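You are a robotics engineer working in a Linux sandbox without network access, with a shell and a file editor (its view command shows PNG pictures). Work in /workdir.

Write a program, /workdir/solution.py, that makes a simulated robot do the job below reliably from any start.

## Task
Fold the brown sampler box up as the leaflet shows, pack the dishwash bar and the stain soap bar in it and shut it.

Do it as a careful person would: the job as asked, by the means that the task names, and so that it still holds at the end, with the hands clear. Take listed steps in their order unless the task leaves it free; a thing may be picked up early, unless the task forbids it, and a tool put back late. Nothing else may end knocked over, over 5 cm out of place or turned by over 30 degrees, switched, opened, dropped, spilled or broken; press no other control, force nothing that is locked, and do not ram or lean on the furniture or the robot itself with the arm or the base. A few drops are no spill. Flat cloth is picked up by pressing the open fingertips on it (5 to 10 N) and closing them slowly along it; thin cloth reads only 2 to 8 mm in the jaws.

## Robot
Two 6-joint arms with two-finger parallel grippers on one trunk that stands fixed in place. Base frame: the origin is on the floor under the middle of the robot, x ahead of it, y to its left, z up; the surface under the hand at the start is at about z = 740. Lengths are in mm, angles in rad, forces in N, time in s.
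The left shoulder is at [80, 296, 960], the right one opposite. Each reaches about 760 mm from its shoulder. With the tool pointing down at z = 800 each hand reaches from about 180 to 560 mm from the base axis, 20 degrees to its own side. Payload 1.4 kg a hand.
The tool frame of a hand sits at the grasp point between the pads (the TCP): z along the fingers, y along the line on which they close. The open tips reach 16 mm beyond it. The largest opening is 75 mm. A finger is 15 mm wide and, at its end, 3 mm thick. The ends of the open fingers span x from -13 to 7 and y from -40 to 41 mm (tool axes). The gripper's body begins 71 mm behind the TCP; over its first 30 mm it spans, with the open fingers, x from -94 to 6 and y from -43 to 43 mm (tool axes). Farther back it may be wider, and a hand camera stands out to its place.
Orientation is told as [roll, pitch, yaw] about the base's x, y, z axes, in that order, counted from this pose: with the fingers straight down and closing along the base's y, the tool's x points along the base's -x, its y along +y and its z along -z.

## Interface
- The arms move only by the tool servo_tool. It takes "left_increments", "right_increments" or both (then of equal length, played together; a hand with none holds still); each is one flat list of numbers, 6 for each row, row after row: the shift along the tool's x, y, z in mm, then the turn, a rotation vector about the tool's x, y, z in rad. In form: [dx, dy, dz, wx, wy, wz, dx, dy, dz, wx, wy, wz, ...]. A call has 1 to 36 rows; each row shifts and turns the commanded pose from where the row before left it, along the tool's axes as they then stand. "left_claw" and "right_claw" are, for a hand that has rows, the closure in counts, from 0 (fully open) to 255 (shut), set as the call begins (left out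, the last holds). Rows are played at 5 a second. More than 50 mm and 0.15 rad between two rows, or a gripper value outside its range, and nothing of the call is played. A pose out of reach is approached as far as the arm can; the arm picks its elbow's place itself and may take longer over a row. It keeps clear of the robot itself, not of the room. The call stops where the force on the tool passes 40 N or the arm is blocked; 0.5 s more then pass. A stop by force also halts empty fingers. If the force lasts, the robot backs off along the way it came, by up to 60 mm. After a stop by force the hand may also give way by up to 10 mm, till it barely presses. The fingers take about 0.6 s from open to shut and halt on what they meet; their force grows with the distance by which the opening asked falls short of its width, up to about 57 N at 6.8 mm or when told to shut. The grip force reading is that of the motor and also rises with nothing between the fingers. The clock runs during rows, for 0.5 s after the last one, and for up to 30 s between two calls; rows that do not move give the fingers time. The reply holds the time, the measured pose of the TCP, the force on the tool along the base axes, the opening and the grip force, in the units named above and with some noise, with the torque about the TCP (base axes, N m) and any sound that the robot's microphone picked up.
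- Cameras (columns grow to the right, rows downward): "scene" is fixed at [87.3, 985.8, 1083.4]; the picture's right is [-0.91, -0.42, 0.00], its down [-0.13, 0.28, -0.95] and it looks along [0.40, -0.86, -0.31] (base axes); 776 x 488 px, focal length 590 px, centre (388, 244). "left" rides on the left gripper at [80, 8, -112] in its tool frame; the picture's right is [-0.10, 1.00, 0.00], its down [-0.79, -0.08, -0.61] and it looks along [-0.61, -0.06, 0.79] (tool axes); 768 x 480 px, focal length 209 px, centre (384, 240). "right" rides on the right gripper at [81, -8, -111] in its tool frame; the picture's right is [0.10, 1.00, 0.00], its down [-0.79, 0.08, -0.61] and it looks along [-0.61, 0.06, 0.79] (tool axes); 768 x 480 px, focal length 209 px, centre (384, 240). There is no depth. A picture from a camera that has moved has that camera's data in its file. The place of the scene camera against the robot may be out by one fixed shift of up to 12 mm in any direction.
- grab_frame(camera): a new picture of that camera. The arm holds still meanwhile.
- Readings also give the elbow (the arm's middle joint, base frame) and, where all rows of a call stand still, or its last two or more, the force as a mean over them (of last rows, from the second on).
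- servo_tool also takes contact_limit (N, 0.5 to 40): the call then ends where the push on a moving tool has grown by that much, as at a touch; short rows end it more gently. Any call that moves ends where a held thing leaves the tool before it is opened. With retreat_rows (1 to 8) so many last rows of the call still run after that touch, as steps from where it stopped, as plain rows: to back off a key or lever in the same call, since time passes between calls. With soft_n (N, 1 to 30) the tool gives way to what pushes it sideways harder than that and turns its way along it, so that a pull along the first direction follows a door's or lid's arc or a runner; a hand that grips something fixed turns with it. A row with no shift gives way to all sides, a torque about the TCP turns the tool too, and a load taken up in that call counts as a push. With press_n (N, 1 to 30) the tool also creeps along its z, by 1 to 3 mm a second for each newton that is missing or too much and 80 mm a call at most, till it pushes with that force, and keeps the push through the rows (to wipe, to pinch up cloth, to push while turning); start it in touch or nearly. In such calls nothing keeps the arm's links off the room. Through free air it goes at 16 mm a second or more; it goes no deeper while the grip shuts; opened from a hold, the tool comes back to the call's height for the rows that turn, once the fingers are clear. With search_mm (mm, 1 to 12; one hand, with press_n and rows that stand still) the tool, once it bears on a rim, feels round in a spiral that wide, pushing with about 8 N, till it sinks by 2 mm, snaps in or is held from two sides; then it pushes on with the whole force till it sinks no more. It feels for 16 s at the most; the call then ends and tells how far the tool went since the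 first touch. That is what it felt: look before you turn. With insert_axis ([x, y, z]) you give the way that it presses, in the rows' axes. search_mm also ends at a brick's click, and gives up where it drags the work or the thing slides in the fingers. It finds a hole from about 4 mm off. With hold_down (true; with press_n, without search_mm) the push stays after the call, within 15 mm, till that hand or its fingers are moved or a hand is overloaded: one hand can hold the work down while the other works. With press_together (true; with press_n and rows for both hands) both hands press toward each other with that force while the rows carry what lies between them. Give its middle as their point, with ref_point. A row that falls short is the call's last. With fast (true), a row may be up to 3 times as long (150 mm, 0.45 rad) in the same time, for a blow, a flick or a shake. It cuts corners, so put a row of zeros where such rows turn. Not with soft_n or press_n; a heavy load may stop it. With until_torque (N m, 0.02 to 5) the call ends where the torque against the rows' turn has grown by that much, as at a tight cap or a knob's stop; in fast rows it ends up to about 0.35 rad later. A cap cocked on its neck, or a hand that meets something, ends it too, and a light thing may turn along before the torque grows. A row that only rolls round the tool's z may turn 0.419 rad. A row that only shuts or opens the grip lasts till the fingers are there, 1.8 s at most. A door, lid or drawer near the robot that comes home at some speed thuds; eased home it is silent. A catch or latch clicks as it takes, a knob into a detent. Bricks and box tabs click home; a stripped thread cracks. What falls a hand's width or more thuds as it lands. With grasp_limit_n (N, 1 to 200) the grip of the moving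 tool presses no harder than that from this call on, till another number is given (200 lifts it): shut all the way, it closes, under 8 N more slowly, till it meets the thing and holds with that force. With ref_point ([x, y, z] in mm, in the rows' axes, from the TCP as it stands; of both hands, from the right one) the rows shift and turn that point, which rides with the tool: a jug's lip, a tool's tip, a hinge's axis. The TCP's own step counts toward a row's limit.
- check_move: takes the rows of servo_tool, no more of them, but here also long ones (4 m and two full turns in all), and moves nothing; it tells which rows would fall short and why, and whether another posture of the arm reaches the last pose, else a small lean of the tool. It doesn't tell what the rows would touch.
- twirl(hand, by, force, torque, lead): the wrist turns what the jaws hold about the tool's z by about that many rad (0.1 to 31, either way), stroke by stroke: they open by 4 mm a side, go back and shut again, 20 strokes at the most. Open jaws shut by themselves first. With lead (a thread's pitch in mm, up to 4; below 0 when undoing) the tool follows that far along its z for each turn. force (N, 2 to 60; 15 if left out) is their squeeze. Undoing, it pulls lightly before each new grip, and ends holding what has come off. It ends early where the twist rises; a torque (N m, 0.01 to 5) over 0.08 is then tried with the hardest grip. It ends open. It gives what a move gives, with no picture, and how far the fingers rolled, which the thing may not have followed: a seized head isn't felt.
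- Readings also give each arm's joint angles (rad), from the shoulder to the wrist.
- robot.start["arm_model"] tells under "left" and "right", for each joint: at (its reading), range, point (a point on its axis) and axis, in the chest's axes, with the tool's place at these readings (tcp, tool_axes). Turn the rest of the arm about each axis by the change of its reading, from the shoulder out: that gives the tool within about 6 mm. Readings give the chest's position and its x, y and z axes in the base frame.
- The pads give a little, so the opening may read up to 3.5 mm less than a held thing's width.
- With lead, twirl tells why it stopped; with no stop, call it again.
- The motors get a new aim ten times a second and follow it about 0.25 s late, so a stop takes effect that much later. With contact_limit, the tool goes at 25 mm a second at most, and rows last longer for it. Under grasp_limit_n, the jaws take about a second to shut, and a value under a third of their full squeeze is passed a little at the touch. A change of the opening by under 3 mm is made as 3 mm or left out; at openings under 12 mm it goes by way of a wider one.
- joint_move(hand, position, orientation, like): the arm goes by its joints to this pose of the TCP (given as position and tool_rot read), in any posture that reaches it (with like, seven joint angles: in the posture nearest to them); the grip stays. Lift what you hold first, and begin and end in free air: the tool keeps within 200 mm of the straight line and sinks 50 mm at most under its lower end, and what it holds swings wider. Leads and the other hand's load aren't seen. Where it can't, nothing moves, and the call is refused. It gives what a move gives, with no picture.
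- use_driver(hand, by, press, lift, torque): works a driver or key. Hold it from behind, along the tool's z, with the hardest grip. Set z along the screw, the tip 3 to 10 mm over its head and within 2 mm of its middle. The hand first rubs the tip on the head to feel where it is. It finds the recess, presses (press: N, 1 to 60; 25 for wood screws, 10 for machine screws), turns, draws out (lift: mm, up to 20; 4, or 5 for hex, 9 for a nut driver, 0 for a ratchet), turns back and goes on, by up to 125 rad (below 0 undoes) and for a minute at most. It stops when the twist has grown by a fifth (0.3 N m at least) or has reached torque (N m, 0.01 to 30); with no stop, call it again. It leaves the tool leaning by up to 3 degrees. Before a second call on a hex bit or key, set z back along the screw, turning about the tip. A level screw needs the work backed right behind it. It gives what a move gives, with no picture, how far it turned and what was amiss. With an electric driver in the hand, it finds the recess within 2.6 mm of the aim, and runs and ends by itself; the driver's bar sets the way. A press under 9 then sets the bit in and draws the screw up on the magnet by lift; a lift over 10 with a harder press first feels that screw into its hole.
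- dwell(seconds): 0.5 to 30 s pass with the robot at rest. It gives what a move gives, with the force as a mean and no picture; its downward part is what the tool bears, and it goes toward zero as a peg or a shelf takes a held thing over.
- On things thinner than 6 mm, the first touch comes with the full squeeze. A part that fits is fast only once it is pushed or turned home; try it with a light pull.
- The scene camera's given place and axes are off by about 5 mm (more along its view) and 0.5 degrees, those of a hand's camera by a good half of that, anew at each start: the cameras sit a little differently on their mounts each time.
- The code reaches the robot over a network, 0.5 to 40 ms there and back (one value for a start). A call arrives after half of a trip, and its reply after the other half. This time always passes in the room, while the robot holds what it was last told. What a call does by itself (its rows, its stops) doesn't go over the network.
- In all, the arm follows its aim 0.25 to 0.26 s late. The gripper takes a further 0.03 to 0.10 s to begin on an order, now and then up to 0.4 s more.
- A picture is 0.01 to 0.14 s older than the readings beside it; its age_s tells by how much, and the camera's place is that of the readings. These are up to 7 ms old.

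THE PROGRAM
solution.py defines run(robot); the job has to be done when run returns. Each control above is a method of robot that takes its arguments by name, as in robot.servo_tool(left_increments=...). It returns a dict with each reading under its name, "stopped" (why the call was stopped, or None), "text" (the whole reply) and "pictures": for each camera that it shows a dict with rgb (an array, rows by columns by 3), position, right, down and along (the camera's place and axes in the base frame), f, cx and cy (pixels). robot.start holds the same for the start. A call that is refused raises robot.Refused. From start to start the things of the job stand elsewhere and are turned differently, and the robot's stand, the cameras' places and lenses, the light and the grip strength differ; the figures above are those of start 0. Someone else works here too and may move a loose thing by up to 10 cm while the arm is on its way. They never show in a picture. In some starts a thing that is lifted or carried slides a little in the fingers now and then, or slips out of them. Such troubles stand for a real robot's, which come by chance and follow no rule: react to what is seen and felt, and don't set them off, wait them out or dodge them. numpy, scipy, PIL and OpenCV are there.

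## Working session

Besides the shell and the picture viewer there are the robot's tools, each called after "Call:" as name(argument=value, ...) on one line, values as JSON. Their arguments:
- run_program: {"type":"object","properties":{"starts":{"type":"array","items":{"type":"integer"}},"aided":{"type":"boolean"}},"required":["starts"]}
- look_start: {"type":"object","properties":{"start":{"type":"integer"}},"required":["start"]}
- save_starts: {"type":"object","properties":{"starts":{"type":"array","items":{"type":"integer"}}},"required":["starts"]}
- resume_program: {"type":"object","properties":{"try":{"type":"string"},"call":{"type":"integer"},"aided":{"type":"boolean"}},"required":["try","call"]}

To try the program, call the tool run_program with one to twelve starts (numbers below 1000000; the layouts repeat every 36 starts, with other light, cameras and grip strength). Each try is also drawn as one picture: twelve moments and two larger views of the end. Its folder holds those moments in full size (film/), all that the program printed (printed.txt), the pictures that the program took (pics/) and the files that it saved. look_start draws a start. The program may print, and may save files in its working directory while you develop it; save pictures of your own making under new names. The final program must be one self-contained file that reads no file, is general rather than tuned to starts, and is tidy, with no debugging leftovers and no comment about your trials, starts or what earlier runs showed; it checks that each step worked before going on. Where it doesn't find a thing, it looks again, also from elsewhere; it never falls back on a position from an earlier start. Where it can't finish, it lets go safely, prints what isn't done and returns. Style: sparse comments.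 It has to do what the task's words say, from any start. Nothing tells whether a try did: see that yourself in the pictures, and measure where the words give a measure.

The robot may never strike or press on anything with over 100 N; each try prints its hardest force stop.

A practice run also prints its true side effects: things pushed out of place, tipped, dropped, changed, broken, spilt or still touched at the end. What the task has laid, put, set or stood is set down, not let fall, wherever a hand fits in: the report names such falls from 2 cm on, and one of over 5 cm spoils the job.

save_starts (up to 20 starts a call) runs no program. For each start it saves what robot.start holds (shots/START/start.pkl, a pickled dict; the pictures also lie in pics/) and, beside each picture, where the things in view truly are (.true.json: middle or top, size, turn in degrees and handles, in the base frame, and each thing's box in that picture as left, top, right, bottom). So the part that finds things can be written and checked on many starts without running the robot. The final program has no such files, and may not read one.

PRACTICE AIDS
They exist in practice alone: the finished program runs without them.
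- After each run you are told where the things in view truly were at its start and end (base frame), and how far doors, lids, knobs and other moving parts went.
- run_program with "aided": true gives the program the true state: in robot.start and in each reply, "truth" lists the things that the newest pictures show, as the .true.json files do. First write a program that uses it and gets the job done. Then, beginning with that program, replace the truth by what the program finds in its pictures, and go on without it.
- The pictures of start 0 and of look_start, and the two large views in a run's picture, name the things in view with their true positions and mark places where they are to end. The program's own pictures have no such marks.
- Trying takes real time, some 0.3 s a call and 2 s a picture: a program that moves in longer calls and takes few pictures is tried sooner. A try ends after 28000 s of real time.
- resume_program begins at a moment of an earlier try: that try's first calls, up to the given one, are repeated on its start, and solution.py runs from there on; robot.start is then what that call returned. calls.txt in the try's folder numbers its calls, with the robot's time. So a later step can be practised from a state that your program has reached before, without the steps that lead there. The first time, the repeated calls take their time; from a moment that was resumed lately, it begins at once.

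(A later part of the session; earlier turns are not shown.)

```bash
cd /workdir && ls && ls src dev && cat dev/make.sh && cat src/1_geom.py src/2_robot.py
```

```text
dev
pics
runs
shots
solution.py
src
start0
dev:
S.pkl
__pycache__
avg.py
cal.pkl
cal1.py
cal2.py
cal3.py
call.sh
col.py
ctl.py
design.py
dry.py
geo.py
grip.py
grip2.py
last.sh
lay.py
leaf.png
m.sh
m1.py
make.sh
map.py
mock.py
model.py
ops.py
ops2.py
ops3.py
ops4.py
ops5.py
par13.pkl
prog.py
reach.py
rect.py
rob.py
sheet0.png
sheet1.png
sheet2.png
st2.py
stiff.py
t1.py
t2.py
t3.py
tab.py
tail.py
try_mock.py
v.png
vis.py

src:
1_geom.py
2_robot.py
3_vision.py
4_job.py
cd /workdir; cat src/[0-9]_*.py > dev/prog.py
if [ -n "$1" ]; then cat dev/prog.py dev/tail.py dev/$1.py > solution.py; python3 -c "import ast;ast.parse(open('solution.py').read())"; fi
"""Fold the sampler box as the leaflet shows, pack the two bars in it and shut it.

Lengths are in mm and hinge angles in degrees. The box frame lies on the table under the
middle of the floor panel: u runs to the box's right side, v towards the lid.
"""
import re

import cv2
import numpy as np
from scipy.spatial.transform import Rotation

U, V, Z = np.eye(3)
TABLE = 740.0
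HALF = 1.5


class Failed(Exception):
    pass


# ---------------------------------------------------------------- geometry

def sin(deg):
    return np.sin(np.radians(deg))


def cos(deg):
    return np.cos(np.radians(deg))


def tan(deg):
    return np.tan(np.radians(deg))


def wrap(deg):
    return (deg + 180) % 360 - 180


def unit(v):
    return v / (np.linalg.norm(v, axis=-1, keepdims=True) + 1e-12)


def spin(w):
    x, y, z = w
    K = np.array([[0, -z, y], [z, 0, -x], [-y, x, 0]], float)
    t = np.sqrt(x * x + y * y + z * z) + 1e-9
    return np.eye(3) + np.sin(t) / t * K + 2 * (np.sin(t / 2) / t) ** 2 * K @ K


def rot(axis, deg):
    return spin(np.radians(deg) * np.asarray(axis, float))


def rotvec(R):
    return Rotation.from_matrix(R).as_rotvec()


def pose(p, R=np.eye(3)):
    T = np.eye(4)
    T[:3, :3], T[:3, 3] = R, p
    return T


def inv(T):
    return pose(-T[:3, :3].T @ T[:3, 3], T[:3, :3].T)


def apply(T, points):
    return np.asarray(points) @ T[:3, :3].T + T[:3, 3]


def shift(T, d):
    return pose(T[:3, 3] + d, T[:3, :3])


def up(T, d):
    return shift(T, Z * d)


def about(point, R):
    return pose(point - R @ point, R)


def nudge(T, twist):
    return pose(T[:3, 3] + twist[:3], spin(twist[3:]) @ T[:3, :3])


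def gap(A, B):
    return np.r_[A[:3, 3] - B[:3, 3], rotvec(A[:3, :3] @ B[:3, :3].T)]


def between(A, B, step, turn=.12, n=0):
    w, d = rotvec(A[:3, :3].T @ B[:3, :3]), B[:3, 3] - A[:3, 3]
    n = n or int(np.ceil(max(1, np.linalg.norm(d) / step, np.linalg.norm(w) / turn)))
    return [pose(A[:3, 3] + d * k / n, A[:3, :3] @ spin(w * k / n)) for k in range(1, n + 1)]


def frame(x, y, yaw):
    return pose([x, y, TABLE], rot(Z, yaw))


def down(x=-U):
    """Fingers straight down, with the camera on the side x."""
    return np.c_[x, np.cross(-Z, x), -Z]


def tip(side=0, width=0):
    return np.array([0, side * width / 2, 16.0])


def at(p, R, point=tip()):
    return pose(np.asarray(p, float) - R @ point, R)


# ---------------------------------------------------------------- the blank

def mirrored(poly):
    return [(-u, v) for u, v in poly][::-1]


def flipped(poly):
    return [(u, -v) for u, v in poly][::-1]


def symmetric(poly):
    return poly + mirrored(poly)


SIDE = [(86.5, -78.2), (145, -78.2), (145, 78.2), (86.5, 78.2)]
EAR = [(90, 78.2), (143.3, 78.2), (143.3, 118), (134.5, 138.5), (90, 138.5)]
WING = [(82, 146), (91.2, 148.5), (101.4, 154.2), (113.4, 167), (122.8, 181), (133.3, 203),
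        (133.3, 267.5), (82, 287.3)]
# name: parent, point on the hinge, way out from the hinge, outline
PANELS = {
    'floor': (None, (0, 0), V, symmetric([(86.5, -81.5), (86.5, 81.5)])),
    'right side': ('floor', (86.5, 0), U, SIDE),
    'left side': ('floor', (-86.5, 0), -U, mirrored(SIDE)),
    'right back ear': ('right side', (0, 78.2), V, EAR),
    'left back ear': ('left side', (0, 78.2), V, mirrored(EAR)),
    'right front ear': ('right side', (0, -78.2), -V, flipped(EAR)),
    'left front ear': ('left side', (0, -78.2), -V, flipped(mirrored(EAR))),
    'front wall': ('floor', (0, -81.5), -V, symmetric([(88, -139.7), (88, -81.5)])),
    'wall top': ('front wall', (0, -139.7), -V, symmetric([(85, -146.4), (85, -139.7)])),
    'inner wall': ('wall top', (0, -146.4), -V, symmetric([(81.6, -203.3), (84.5, -146.4)])),
    'back wall': ('floor', (0, 81.5), V, symmetric([(88, 81.5), (88, 139.5)])),
    'lid': ('back wall', (0, 139.5), V, symmetric([(82, 139.5), (82, 292.6)])),
    'right wing': ('lid', (82, 0), U, WING),
    'left wing': ('lid', (-82, 0), -U, mirrored(WING)),
    'lid flap': ('lid', (0, 292.6), V, symmetric([(78.5, 292.6), (66.3, 343.2)])),
}
NAMES = list(PANELS)
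PARENT = [NAMES.index(p[0] or 'floor') for p in PANELS.values()]
PIVOT = np.array([(*p[1], 0) for p in PANELS.values()], float)
AXIS = np.array([np.cross(p[2], Z) for p in PANELS.values()])
OUTLINE = [np.array([(u, v, 0) for u, v in p[3]], float) for p in PANELS.values()]


def describe_panels():
    """Half-planes that bound each panel, points along its edges, and which hinges carry it."""
    bounds = np.zeros((len(NAMES), 8, 3))
    carries = np.eye(len(NAMES))
    edges = []
    for k, poly in enumerate(OUTLINE):
        carries[k] = np.maximum(carries[k], carries[PARENT[k]])
        for i, (a, b) in enumerate(zip(poly, np.roll(poly, -1, 0))):
            normal = np.cross(unit(b - a), Z)
            bounds[k, i] = normal[0], normal[1], normal @ a
            n = int(np.linalg.norm(b - a) / 7)
            edges += [np.r_[k, a + (b - a) * (j + .5) / n, normal] for j in range(n)]
    edges = np.array(edges)
    panel, point, normal = edges[:, 0].astype(int), edges[:, 1:4], edges[:, 4:]
    cut = np.ones(len(edges), bool)
    for k in range(1, len(NAMES)):
        on_hinge = np.linalg.norm(np.cross(point - PIVOT[k], AXIS[k]), axis=1) < .1
        cut &= ~(on_hinge & ((panel == k) | (panel == PARENT[k])))
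    point[(point[:, 1] < -203) & (abs(abs(point[:, 0]) - 47) < 17), 1] -= 3
    return bounds, carries, panel, point, normal, cut


BOUNDS, CARRIES, EDGE_PANEL, EDGE_POINT, EDGE_NORMAL, EDGE_CUT = describe_panels()


def panels(state):
    """Poses of the panels for a state of x, y, yaw and the hinge angles."""
    F = [up(frame(*state[:3]), HALF)]
    for k in range(1, len(NAMES)):
        F.append(F[PARENT[k]] @ about(PIVOT[k], rot(AXIS[k], state[2 + k])))
    return np.array(F)


def first_hit(F, eye, points):
    """Share of the way from the eye to each point at which a panel is met."""
    R = F[:, :3, :3]
    e = ((eye - F[:, :3, 3])[:, None] @ R)
    d = (points - eye) @ R
    s = -e[..., 2] / (d[..., 2] + 1e-9)
    q = e + s[..., None] * d
    q[..., 2] = -1
    inside = (q @ BOUNDS.transpose(0, 2, 1) <= 0).all(2) & (s > 0)
    return np.where(inside, s, np.inf).min(0)


# ---------------------------------------------------------------- the arms

JOINTS = [0, 1, 3, 4, 5, 6]
STIFFNESS = np.array([280, 280, 280, 17, 15, 15.0])
# joint zeros, camera mount, shoulder mount
ERROR_SPREAD = np.repeat([.04, 3, .006, 4, .01], [6, 3, 3, 3, 3])


class Arm:
    """One arm. Goals are true poses; the command leads them by a joint offset, which makes up
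    for friction or sets a push."""

    def __init__(self, rig, name):
        self.rig, self.name = rig, name
        model = rig.reply['arm_model'][name]
        chest = pose(rig.reply['chest position'], np.array(rig.reply['chest axes']).T)
        self.home = np.array(model['at'])[JOINTS]
        self.limits = np.array(model['range'])[JOINTS].T
        self.points = apply(chest, np.array(model['point'])[JOINTS])
        self.axes = unit(np.array(model['axis'])[JOINTS] @ chest[:3, :3].T)
        self.tool = chest @ pose(model['tcp'], spin(rotvec(np.array(model['tool_axes']).T)))
        self.errors = np.zeros(18)
        self.sag = 0.0
        self.off = np.zeros(6)
        self.command = self.reading()
        self.here()

    @property
    def q(self):
        return np.array(self.rig.reply[self.name + '_joint angles'])[JOINTS]

    @property
    def width(self):
        return self.rig.reply[self.name + '_gripper_width']

    def reading(self):
        reply = self.rig.reply
        R = Rotation.from_euler('xyz', reply[self.name + '_tool_rot']).as_matrix()
        return pose(reply[self.name + '_position'], R @ down())

    def chain(self, q):
        R, t, points, axes = np.eye(3), np.zeros(3), [], []
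        for p, a, turn in zip(self.points, self.axes, q - self.home):
            points.append(R @ p + t)
            axes.append(R @ a)
            R = R @ spin(a * turn)
            t = points[-1] - R @ p
        T, axes = pose(t, R) @ self.tool, np.array(axes)
        return T, np.r_[np.cross(axes, T[:3, 3] - points).T, axes.T]

    def solve(self, T, q):
        weight = np.repeat([1, 200.0], 3)
        for _ in range(60):
            F, J = self.chain(q)
            e, J = gap(T, F) * weight, J * weight[:, None]
            if np.linalg.norm(e) < .02:
                break
            dq = np.linalg.solve(J.T @ J + 25 * np.eye(6), J.T @ e)
            q = np.clip(q + dq / max(1, abs(dq).max() / .4), *self.limits)
        return q

    def shoulder(self):
        return nudge(pose(self.points[0]), self.errors[12:]) @ pose(-self.points[0])

    def place(self, q):
        return self.shoulder() @ self.chain(q + self.errors[:6])[0]

    def true(self, q=None):
        return up(self.place(self.q if q is None else q), self.sag)

    def joints(self, T, q):
        zeros = self.errors[:6]
        return self.solve(inv(self.shoulder()) @ up(T, -self.sag), q + zeros) - zeros

    def posture(self, T):
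        d = T[:3, 3] - self.points[0]
        return self.joints(T, np.array([-np.arctan2(d[1], d[0]), .3, 1.7, 1.2, 1.57, 0]))

    def reaches(self, T):
        return np.linalg.norm(gap(self.true(self.posture(T)), T) * np.repeat([1, 200], 3)) < 1.5

    def lag(self):
        return self.solve(self.command, self.q) - self.q

    def here(self):
        self.goal = self.true()

    def plan(self, goals, push=None, point=tip(), off=0, step=30, turn=.12, n=0, hold=0):
        poses, last = [], self.goal
        for T in goals if isinstance(goals, list) else [goals]:
            poses += between(last, T, step, turn, n)
            last = T
        qs = [self.joints(self.goal, self.q)]
        for T in poses:
            qs.append(self.joints(T, qs[-1]))
        before, self.off = self.solve(self.command, self.q) - qs[0], np.zeros(6) + off
        if push is not None:
            T, J = self.chain(qs[-1])
            self.off += J.T @ np.r_[push, np.cross(T[:3, :3] @ point, push)] / 1000 / STIFFNESS
        path = [self.command]
        for k in range(1, len(qs)):
            q = qs[k] + before + (self.off - before) * k / len(poses)
            q = np.clip(q, self.limits[0] + .004, self.limits[1] - .004)
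            path += between(path[-1], self.chain(q)[0], 45, .14)
        self.goal = last
        return path[1:] + path[-1:] * hold

    def move(self, goals, width=None, grip=200, **how):
        """Follow the goals; width sets the opening and grip limits the squeeze."""
        extra = {}
        if width is not None:
            extra = {self.name + '_claw': int(round(255 * (1 - np.clip(width, 0, 75) / 75))),
                     'grasp_limit_n': grip}
        return self.rig.play({self: self.plan(goals, **how)}, **extra)

    def stay(self, **how):
        return self.move(self.goal, off=self.off, **how)

    def settle(self, times=1):
        for _ in range(times):
            e = gap(self.goal, self.true())
            if np.linalg.norm(e[:3]) > .8 or np.linalg.norm(e[3:]) > .008:
                self.move(self.goal, off=self.lag())

    def travel(self, T, width=None, settle=1):
        """Rise, cross over by the joints with the fingertips above everything, and sink."""
        ends = [up(P, max(0, TABLE + self.rig.clear - apply(P, tip())[2])) for P in (self.goal, T)]
        qa, qb = self.joints(ends[0], self.q), self.posture(ends[1])
        n = int(np.ceil(max(1, *abs(qb - qa) / .35)))
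        way = [self.true(qa + (qb - qa) * k / n) for k in range(n + 1)]
        way = way[int(ends[0][2, 3] == self.goal[2, 3]):] + [T] * int(ends[1][2, 3] > T[2, 3])
        free = self.move(way, width, step=42, hold=int(not settle))
        self.settle(settle)
        return free

    def bear(self, newtons):
        self.here()
        self.move(self.goal, push=-newtons * Z, n=2)

    def press(self, T, newtons, width):
        self.travel(up(T, 8), width)
        self.move(up(T, -2), step=5)
        self.bear(newtons)

    def rise(self, height, width=None):
        self.here()
        if width is not None:
            self.move(self.goal, width, n=2)
        self.move([self.goal, up(self.goal, height)])


class Rig:
    def __init__(self, robot):
        self.robot, self.reply = robot, robot.start
        self.left, self.right = Arm(self, 'left'), Arm(self, 'right')
        self.clear = 110
        self.clicks = 0

    def play(self, paths, **extra):
        """Play the paths together; False if an arm was held up. A stop because the jaws lost
        touch with something is not an obstacle, so the rest is still played."""
        arms = (self.left, self.right)
        n = max(map(len, paths.values()))
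        paths = {arm: path + path[-1:] * (n - len(path)) for arm, path in paths.items()}
        rows = {}
        for arm, path in paths.items():
            rows[arm.name + '_increments'] = flat = []
            for T in path[:36]:
                step = inv(arm.command) @ T
                flat += [float(x) for x in (*step[:3, 3], *rotvec(step[:3, :3]))]
                arm.command = T
        self.reply = self.robot.servo_tool(**rows, **extra)
        self.clicks += self.reply['text'].count('click')
        stopped = self.reply['stopped']
        slip = re.search(r'row (\d+).*held thing', stopped or '')
        if slip:
            rest = {arm: paths.get(arm, [arm.command]) for arm in arms}
            for arm, path in rest.items():
                path = path[min(int(slip[1]), len(path)) - 1:]
                arm.command = arm.reading()
                rest[arm] = between(arm.command, path[0], 30) + path[1:]
            return self.play(rest)
        if stopped or 'short by' in self.reply['text']:
            for arm in arms if stopped else paths:
                arm.command, arm.off = arm.reading(), np.zeros(6)
                arm.here()
            return False
        return n <= 36 or self.play({arm: path[36:] for arm, path in paths.items()})

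    def dwell(self, seconds):
        self.reply = self.robot.dwell(seconds=seconds)

    def picture(self, arm):
        return self.robot.grab_frame(camera=arm.name)['pictures'][arm.name]
```

```bash
cd /workdir && cat src/3_vision.py
```

```text
# ---------------------------------------------------------------- seeing

CELL = 4.0
GRID = np.stack(np.meshgrid(np.arange(0, 900, CELL), np.arange(-600, 860, CELL), [TABLE],
                            indexing='ij'), -1)[:, :, 0]
CAMERA_SPREAD = np.repeat([1.0, .004], 3)


def sample(image, xy):
    xy = xy.astype('f4')
    return cv2.remap(image, xy[..., 0], xy[..., 1], cv2.INTER_LINEAR)


def ramp(x, zero, one):
    return np.clip((x - zero) / (one - zero), 0, 1).astype('f4')


class View:
    """A hand camera's picture, sorted by colour into card, table and the rest."""

    def __init__(self, arm, picture):
        self.arm, self.q = arm, arm.q
        self.f, self.centre = picture['f'], np.array([picture['cx'], picture['cy']]) - .5
        axes = np.array([picture[k] for k in ('right', 'down', 'along')]).T
        self.mount = inv(arm.chain(self.q)[0]) @ pose(picture['position'], spin(rotvec(axes)))
        self.camera = self.expected()
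        raw = picture['rgb'].astype('f4')
        self.rgb = rgb = cv2.GaussianBlur(raw, (0, 0), 1)
        self.light = rgb.sum(2) + 40
        self.redness = cv2.GaussianBlur(raw[..., 0] - raw[..., 1], (0, 0), .6)
        chroma = -np.diff(rgb, axis=2) / self.light[..., None]
        near = GRID[80:140, 50:310]
        tints, lights = self.lookup(chroma, near), self.lookup(self.light, near)
        bright = lights > .6 * np.percentile(lights, 80)
        tints, self.table_light = tints[bright], np.median(lights[bright])
        self.chroma = chroma - np.median(tints[tints[:, 0] <= np.percentile(tints[:, 0], 40)], 0)
        red, yellow, light = *self.chroma.transpose(2, 0, 1), self.light / self.table_light
        self.card = ramp(red, .05, .068) * ramp(abs(yellow - .065), .08, .06) * (light > .25)
        self.table = ramp(abs(red), .032, .018) * ramp(abs(yellow), .04, .025) * (light > .45)
        other = (1 - self.card - self.table) * (light > .6)
        self.vote = self.card - self.table - .3 * other
        grey = raw.sum(2) + 40
        closed = cv2.morphologyEx(grey, cv2.MORPH_CLOSE, np.ones((5, 5)))
        dark = (1 - grey / closed) * cv2.dilate(self.card, np.ones((5, 5)))
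        self.cuts = cv2.GaussianBlur(dark, (0, 0), .9)

    def expected(self):
        return self.arm.place(self.q) @ self.mount @ nudge(np.eye(4), self.arm.errors[6:12])

    def pixels(self, points):
        P = apply(inv(self.camera), points)
        xy = P[..., :2] / np.maximum(P[..., 2:], 1e-3) * self.f + self.centre
        return np.clip(xy, -9999, 9999)

    def lookup(self, image, points):
        return sample(image, self.pixels(points))

    def cover(self, polygons):
        """Mask of the pixels that the convex polygons cover."""
        mask, to_camera = np.zeros(self.vote.shape, 'u1'), inv(self.camera)
        for poly in polygons:
            P = apply(to_camera, poly)
            if P[:, 2].min() < 20:
                kept = []
                for a, b in zip(P, np.roll(P, -1, 0)):
                    kept += [a] * int(a[2] >= 20)
                    if (a[2] < 20) != (b[2] < 20):
                        kept.append(a + (b - a) * (20 - a[2]) / (b[2] - a[2]))
                P = np.array(kept)
            if len(P):
                xy = P[:, :2] / P[:, 2:] * self.f + self.centre
                cv2.fillConvexPoly(mask, np.round(xy * 8).astype('i4'), 1, shift=3)
        return mask

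    def silhouette(self, F):
        return self.cover([apply(T, poly) for T, poly in zip(F, OUTLINE)])

    def edges(self, F):
        """The edge points in sight: index, place, direction, and how squarely the cut is seen."""
        R, eye = F[EDGE_PANEL, :3, :3], self.camera[:3, 3]
        P = (R @ EDGE_POINT[..., None])[..., 0] + F[EDGE_PANEL, :3, 3]
        normal = (R @ EDGE_NORMAL[..., None])[..., 0]
        xy, reach = self.pixels(P), np.linalg.norm(P - eye, axis=1)
        k = np.flatnonzero((abs(xy - self.centre) < self.centre - 3).all(1))
        k = k[first_hit(F, eye, P[k]) > 1 - 3 / reach[k]]
        along = np.cross(R[k, :, 2], normal[k])
        across = unit(np.cross(along, P[k] - eye))
        facing = abs((across * R[k, :, 2]).sum(1)) * (((eye - P[k]) * normal[k]).sum(1) > 0)
        return k, P[k], along, across, facing * EDGE_CUT[k]

    def score(self, F):
        _, P, along, _, facing = self.edges(F)
        total = cv2.sumElems(self.vote * self.silhouette(F))[0]
        P, along = P[facing > .35], along[facing > .35]
        if len(P):
            xy = self.pixels(P[:, None] + along[:, None] * np.linspace(-3, 3, 5)[:, None])
            length = np.linalg.norm(xy[:, -1] - xy[:, 0], axis=1)
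            total += 40 * length @ (np.minimum(sample(self.cuts, xy).mean(1), .2) - .04)
        return total

    def match(self, F, radius):
        """Pair outline and cut edges with the picture: index, place, pixel normal, miss, weight."""
        k, P, along, across, facing = self.edges(F)
        eye = self.camera[:3, 3]
        free = [np.isinf(first_hit(F, eye, P + across * d)) for d in (3.5, -3.5)]
        is_cut, is_rim = facing > .5, free[0] != free[1]
        across = across * np.where(free[1], -1, 1)[:, None]
        normal = F[EDGE_PANEL[k], :3, 2]
        P = P + normal * (HALF * np.sign((normal * across).sum(1)) * ~is_cut)[:, None]
        keep = is_cut | is_rim
        k, P, along, across, is_cut = k[keep], P[keep], along[keep], across[keep], is_cut[keep]
        if not len(k):
            return k, P, np.zeros((0, 2)), np.zeros(0), np.zeros(0)
        xy = self.pixels(P)
        t = self.pixels(P + along) - xy
        n = unit(t[:, ::-1] * [1, -1])
        n *= np.sign(((self.pixels(P + across) - xy) * n).sum(1))[:, None]
        steps = np.arange(-radius - 3, radius + 3.1, .5)
        line = xy[:, None] + steps[:, None] * n[:, None]

        def profile(image):
            return sum(sample(image, line + d * t[:, None]) for d in (-3, -1.5, 0, 1.5, 3)) / 5

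        red, cuts = profile(self.redness), profile(self.cuts)[:, 6:-6]
        both = profile(self.card)[:, :-12] * profile(self.table)[:, 12:]
        rim = (red[:, 4:-8] - red[:, 8:-4]) / (.09 * self.table_light) * (both > .3)
        strength, steps = np.where(is_cut[:, None], cuts * 4, rim), steps[6:-6]
        best = np.argmax(strength * np.exp(-.5 * (steps / radius) ** 2), 1).clip(1, len(steps) - 2)
        a, b, c = (strength[np.arange(len(k)), best + d] for d in (-1, 0, 1))
        miss = steps[best] + .25 * np.clip((a - c) / np.minimum(a - 2 * b + c, -1e-6), -2, 2)
        return k, P, n, miss, (b > .22) * np.minimum(1, np.linalg.norm(t, axis=1) * 2)

    def slopes(self, P, n):
        """Change of the pixel along n for each mm that the point moves."""
        Q = apply(inv(self.camera), P)
        g = np.c_[n, -(n * Q[:, :2]).sum(1) / Q[:, 2]] * self.f / Q[:, 2:]
        return g @ self.camera[:3, :3].T


def refine(views, state, prior, spread, radii, slack=CAMERA_SPREAD):
    """Fit the state and the cameras to the edges. Gives the state and the fit's information."""
    m = len(state)
    weights = np.r_[spread, np.tile(slack, len(views))] ** -2.0
    for radius in radii:
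        F, rows, misses, trust = panels(state), [], [], []
        axes = (F[:, :3, :3] @ AXIS[..., None])[..., 0]
        pivots = (F[:, :3, :3] @ PIVOT[..., None])[..., 0] + F[:, :3, 3]
        axes[0] = Z
        for i, view in enumerate(views):
            k, P, n, miss, weight = view.match(F, radius)
            g, J = view.slopes(P, n), np.zeros((len(k), len(weights)))
            turning = np.cross(P, g) @ axes.T + g @ np.cross(pivots, axes).T
            J[:, :m] = np.c_[g[:, :2], np.radians(turning * CARRIES[EDGE_PANEL[k]])]
            J[:, m + 6 * i:m + 6 * i + 6] = -np.c_[g, np.cross(P - view.camera[:3, 3], g)]
            rows.append(J)
            misses.append(miss)
            trust.append(weight)
            view.inliers = weight @ (abs(miss) < 1)
        J, miss, trust = np.vstack(rows), np.concatenate(misses), np.concatenate(trust)
        drift = np.concatenate([state - prior] + [gap(v.camera, v.expected()) for v in views])
        step, scale = np.zeros(len(weights)), radius / 3
        for _ in range(4):
            w = trust / (1 + ((miss - J @ step) / scale) ** 2) / scale ** 2
            information = J.T @ (J * w[:, None]) + np.diag(weights)
            step = np.linalg.solve(information, J.T @ (w * miss) - weights * drift)
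        state = state + step[:m]
        for view, twist in zip(views, step[m:].reshape(-1, 6)):
            view.camera = nudge(view.camera, twist)
    return state, information


def slide(views, maps, shape, centre, yaws, reach):
    """Slide and turn a shape over the table till it covers the most of what the maps show."""
    half, best = 105, (-np.inf, None)
    far = np.linalg.norm(GRID[..., :2] - centre, axis=2) > reach
    for yaw in yaws:
        polygons, total = shape(np.r_[centre, yaw]), 0
        for view, seen in zip(views, maps):
            eye, stamp = view.camera[:3, 3], np.zeros((2 * half + 1,) * 2, 'u1')
            for P in polygons:
                P = eye + (P - eye) * (TABLE - eye[2]) / np.minimum(P[:, 2:] - eye[2], -10)
                cells = np.round(((P[:, 1::-1] - centre[::-1]) / CELL + half) * 8).astype('i4')
                cv2.fillConvexPoly(stamp, cv2.convexHull(cells), 1, shift=3)
            total += cv2.filter2D(seen, -1, stamp.astype('f4'), borderType=cv2.BORDER_CONSTANT)
        total[far] = -np.inf
        cell = np.unravel_index(np.argmax(total), total.shape)
        if total[cell] > best[0]:
            best = total[cell], np.r_[GRID[cell][:2], wrap(yaw)]
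    return best[1]


def locate(views, state, turns, reach):
    def shape(place):
        return [apply(T, poly) for T, poly in zip(panels(np.r_[place, state[3:]]), OUTLINE)]

    maps = [view.lookup(view.vote, GRID) for view in views]
    return np.r_[slide(views, maps, shape, state[:2], state[2] + turns, reach), state[3:]]


def scan(views, state, prior, spread):
    """Try each doubtful hinge through its range."""
    state = state.copy()
    for k in 3 + np.flatnonzero(spread[3:] > 4):
        angles = np.arange(max(-25, prior[k] - 2.5 * spread[k]), min(150, prior[k] + 2.5 * spread[k]), 3)
        scores = []
        for state[k] in angles:
            F = panels(state)
            scores.append(sum(view.score(F) for view in views))
        state[k] = angles[np.argmax(scores - 30 * ((angles - prior[k]) / spread[k]) ** 2)]
    return state


def agreement(view, state):
    """Overlap between the card that is seen near the box and the card that should be seen."""
    mask = view.silhouette(panels(state))
    around = cv2.dilate(mask, np.ones((31, 31)))
    hit = (view.card * mask).sum()
    return hit / ((view.card * around).sum() + (view.table * mask).sum() + 500)


def calibrate(arms, sightings, places):
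    """Fit the arms' errors to where their cameras were found to be against the flat blank."""
    weights = np.r_[ERROR_SPREAD, ERROR_SPREAD, np.tile([99, 99, 99], len(places))] ** -2.0
    for _ in range(6):
        H = np.diag(weights)
        b = -weights * np.concatenate([arm.errors for arm in arms] + [np.zeros(3)] * len(places))
        for view, epoch, local, information in sightings:
            arm, C = view.arm, view.expected()
            T, joints = arm.chain(view.q + arm.errors[:6])
            joints[:3] += np.cross(joints[3:].T, (inv(arm.shoulder()) @ C - T)[:3, 3]).T
            shoulder = np.eye(6)
            shoulder[:3, 3:] = np.cross(np.eye(3), C[:3, 3] - arm.points[0]).T
            J, i, j = np.zeros((6, len(weights))), 18 * arms.index(arm), 36 + 3 * epoch
            J[:, i:i + 18] = np.c_[joints, np.kron(np.eye(2), C[:3, :3]), shoulder]
            B = frame(*places[epoch])
            J[:2, j:j + 2] = -np.eye(2)
            J[:, j + 2] = -np.radians(np.r_[np.cross(Z, (C - B)[:3, 3]), Z])
            miss = gap(B @ local, C)
            W = information / np.sqrt(1 + miss @ information @ miss / 12)
            H += J.T @ W @ J
            b += J.T @ W @ miss
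        step = np.linalg.solve(H, b)
        for i, arm in enumerate(arms):
            arm.errors = arm.errors + step[18 * i:18 * i + 18]
        places += step[36:].reshape(-1, 3)
    for arm in arms:
        arm.here()


def sight_flat(view, state):
    """Where the camera stands against the flat blank, and how well that is known."""
    fixed, loose = np.full(len(state), 1e-3), np.repeat([25, .1], 3)
    _, information = refine([view], state, state, fixed, (20, 14, 10, 7, 5, 3, 2.5, 2.5), loose)
    doubt = np.linalg.inv(information[-6:, -6:]) + np.diag(np.repeat([.6, .003], 3) ** 2)
    return inv(frame(*state[:3])) @ view.camera, np.linalg.inv(doubt)


BAR = np.array([(x, y, z) for x in (-44, 44) for y in (-26, 26) for z in (0, 18)], float)
BARS = ('dishwash bar', 'stain soap bar')


def find_bar(views, name, allowed):
    """Place (x, y, yaw) of the green or the blue bar within the allowed cells, or None."""
    colour, maps = 0, []
    for view in views:
        red, yellow = view.chroma.transpose(2, 0, 1)
        if name == BARS[0]:
            mask = (red < -.045) & (yellow > .035)
        else:
            mask = (red < -.02) & (yellow < -.07)
        mask = (mask & (view.light > .2 * view.table_light)).astype('f4')
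        colour += view.lookup(mask, GRID + 12 * Z) * allowed
        odd = (1 - view.card) * ramp(np.linalg.norm(view.chroma, axis=2), .02, .04)
        light = view.lookup(view.light, GRID)
        usual = cv2.medianBlur(np.clip(light / 4, 0, 255).astype('u1'), 41) * 4.0
        odd = view.lookup(np.maximum(mask, odd * (view.light > .45 * view.table_light)), GRID)
        maps.append((2 * np.maximum(odd, ramp(light - usual * 1.15, 0, 40)) - 1) * (light > 0))
    amount = cv2.boxFilter(colour / len(views), -1, (21, 21), normalize=False)
    if amount.max() < 15:
        return None
    centre = GRID[amount > .9 * amount.max()].mean(0)[:2]
    for yaws, reach in ((np.arange(0, 180, 10), 45), (np.arange(-8, 9, 2), 9)):
        place = slide(views, maps, lambda p: [apply(frame(*p), BAR)], centre[:2],
                      yaws + centre[2:].sum(), reach)
        centre = place
    return place
```

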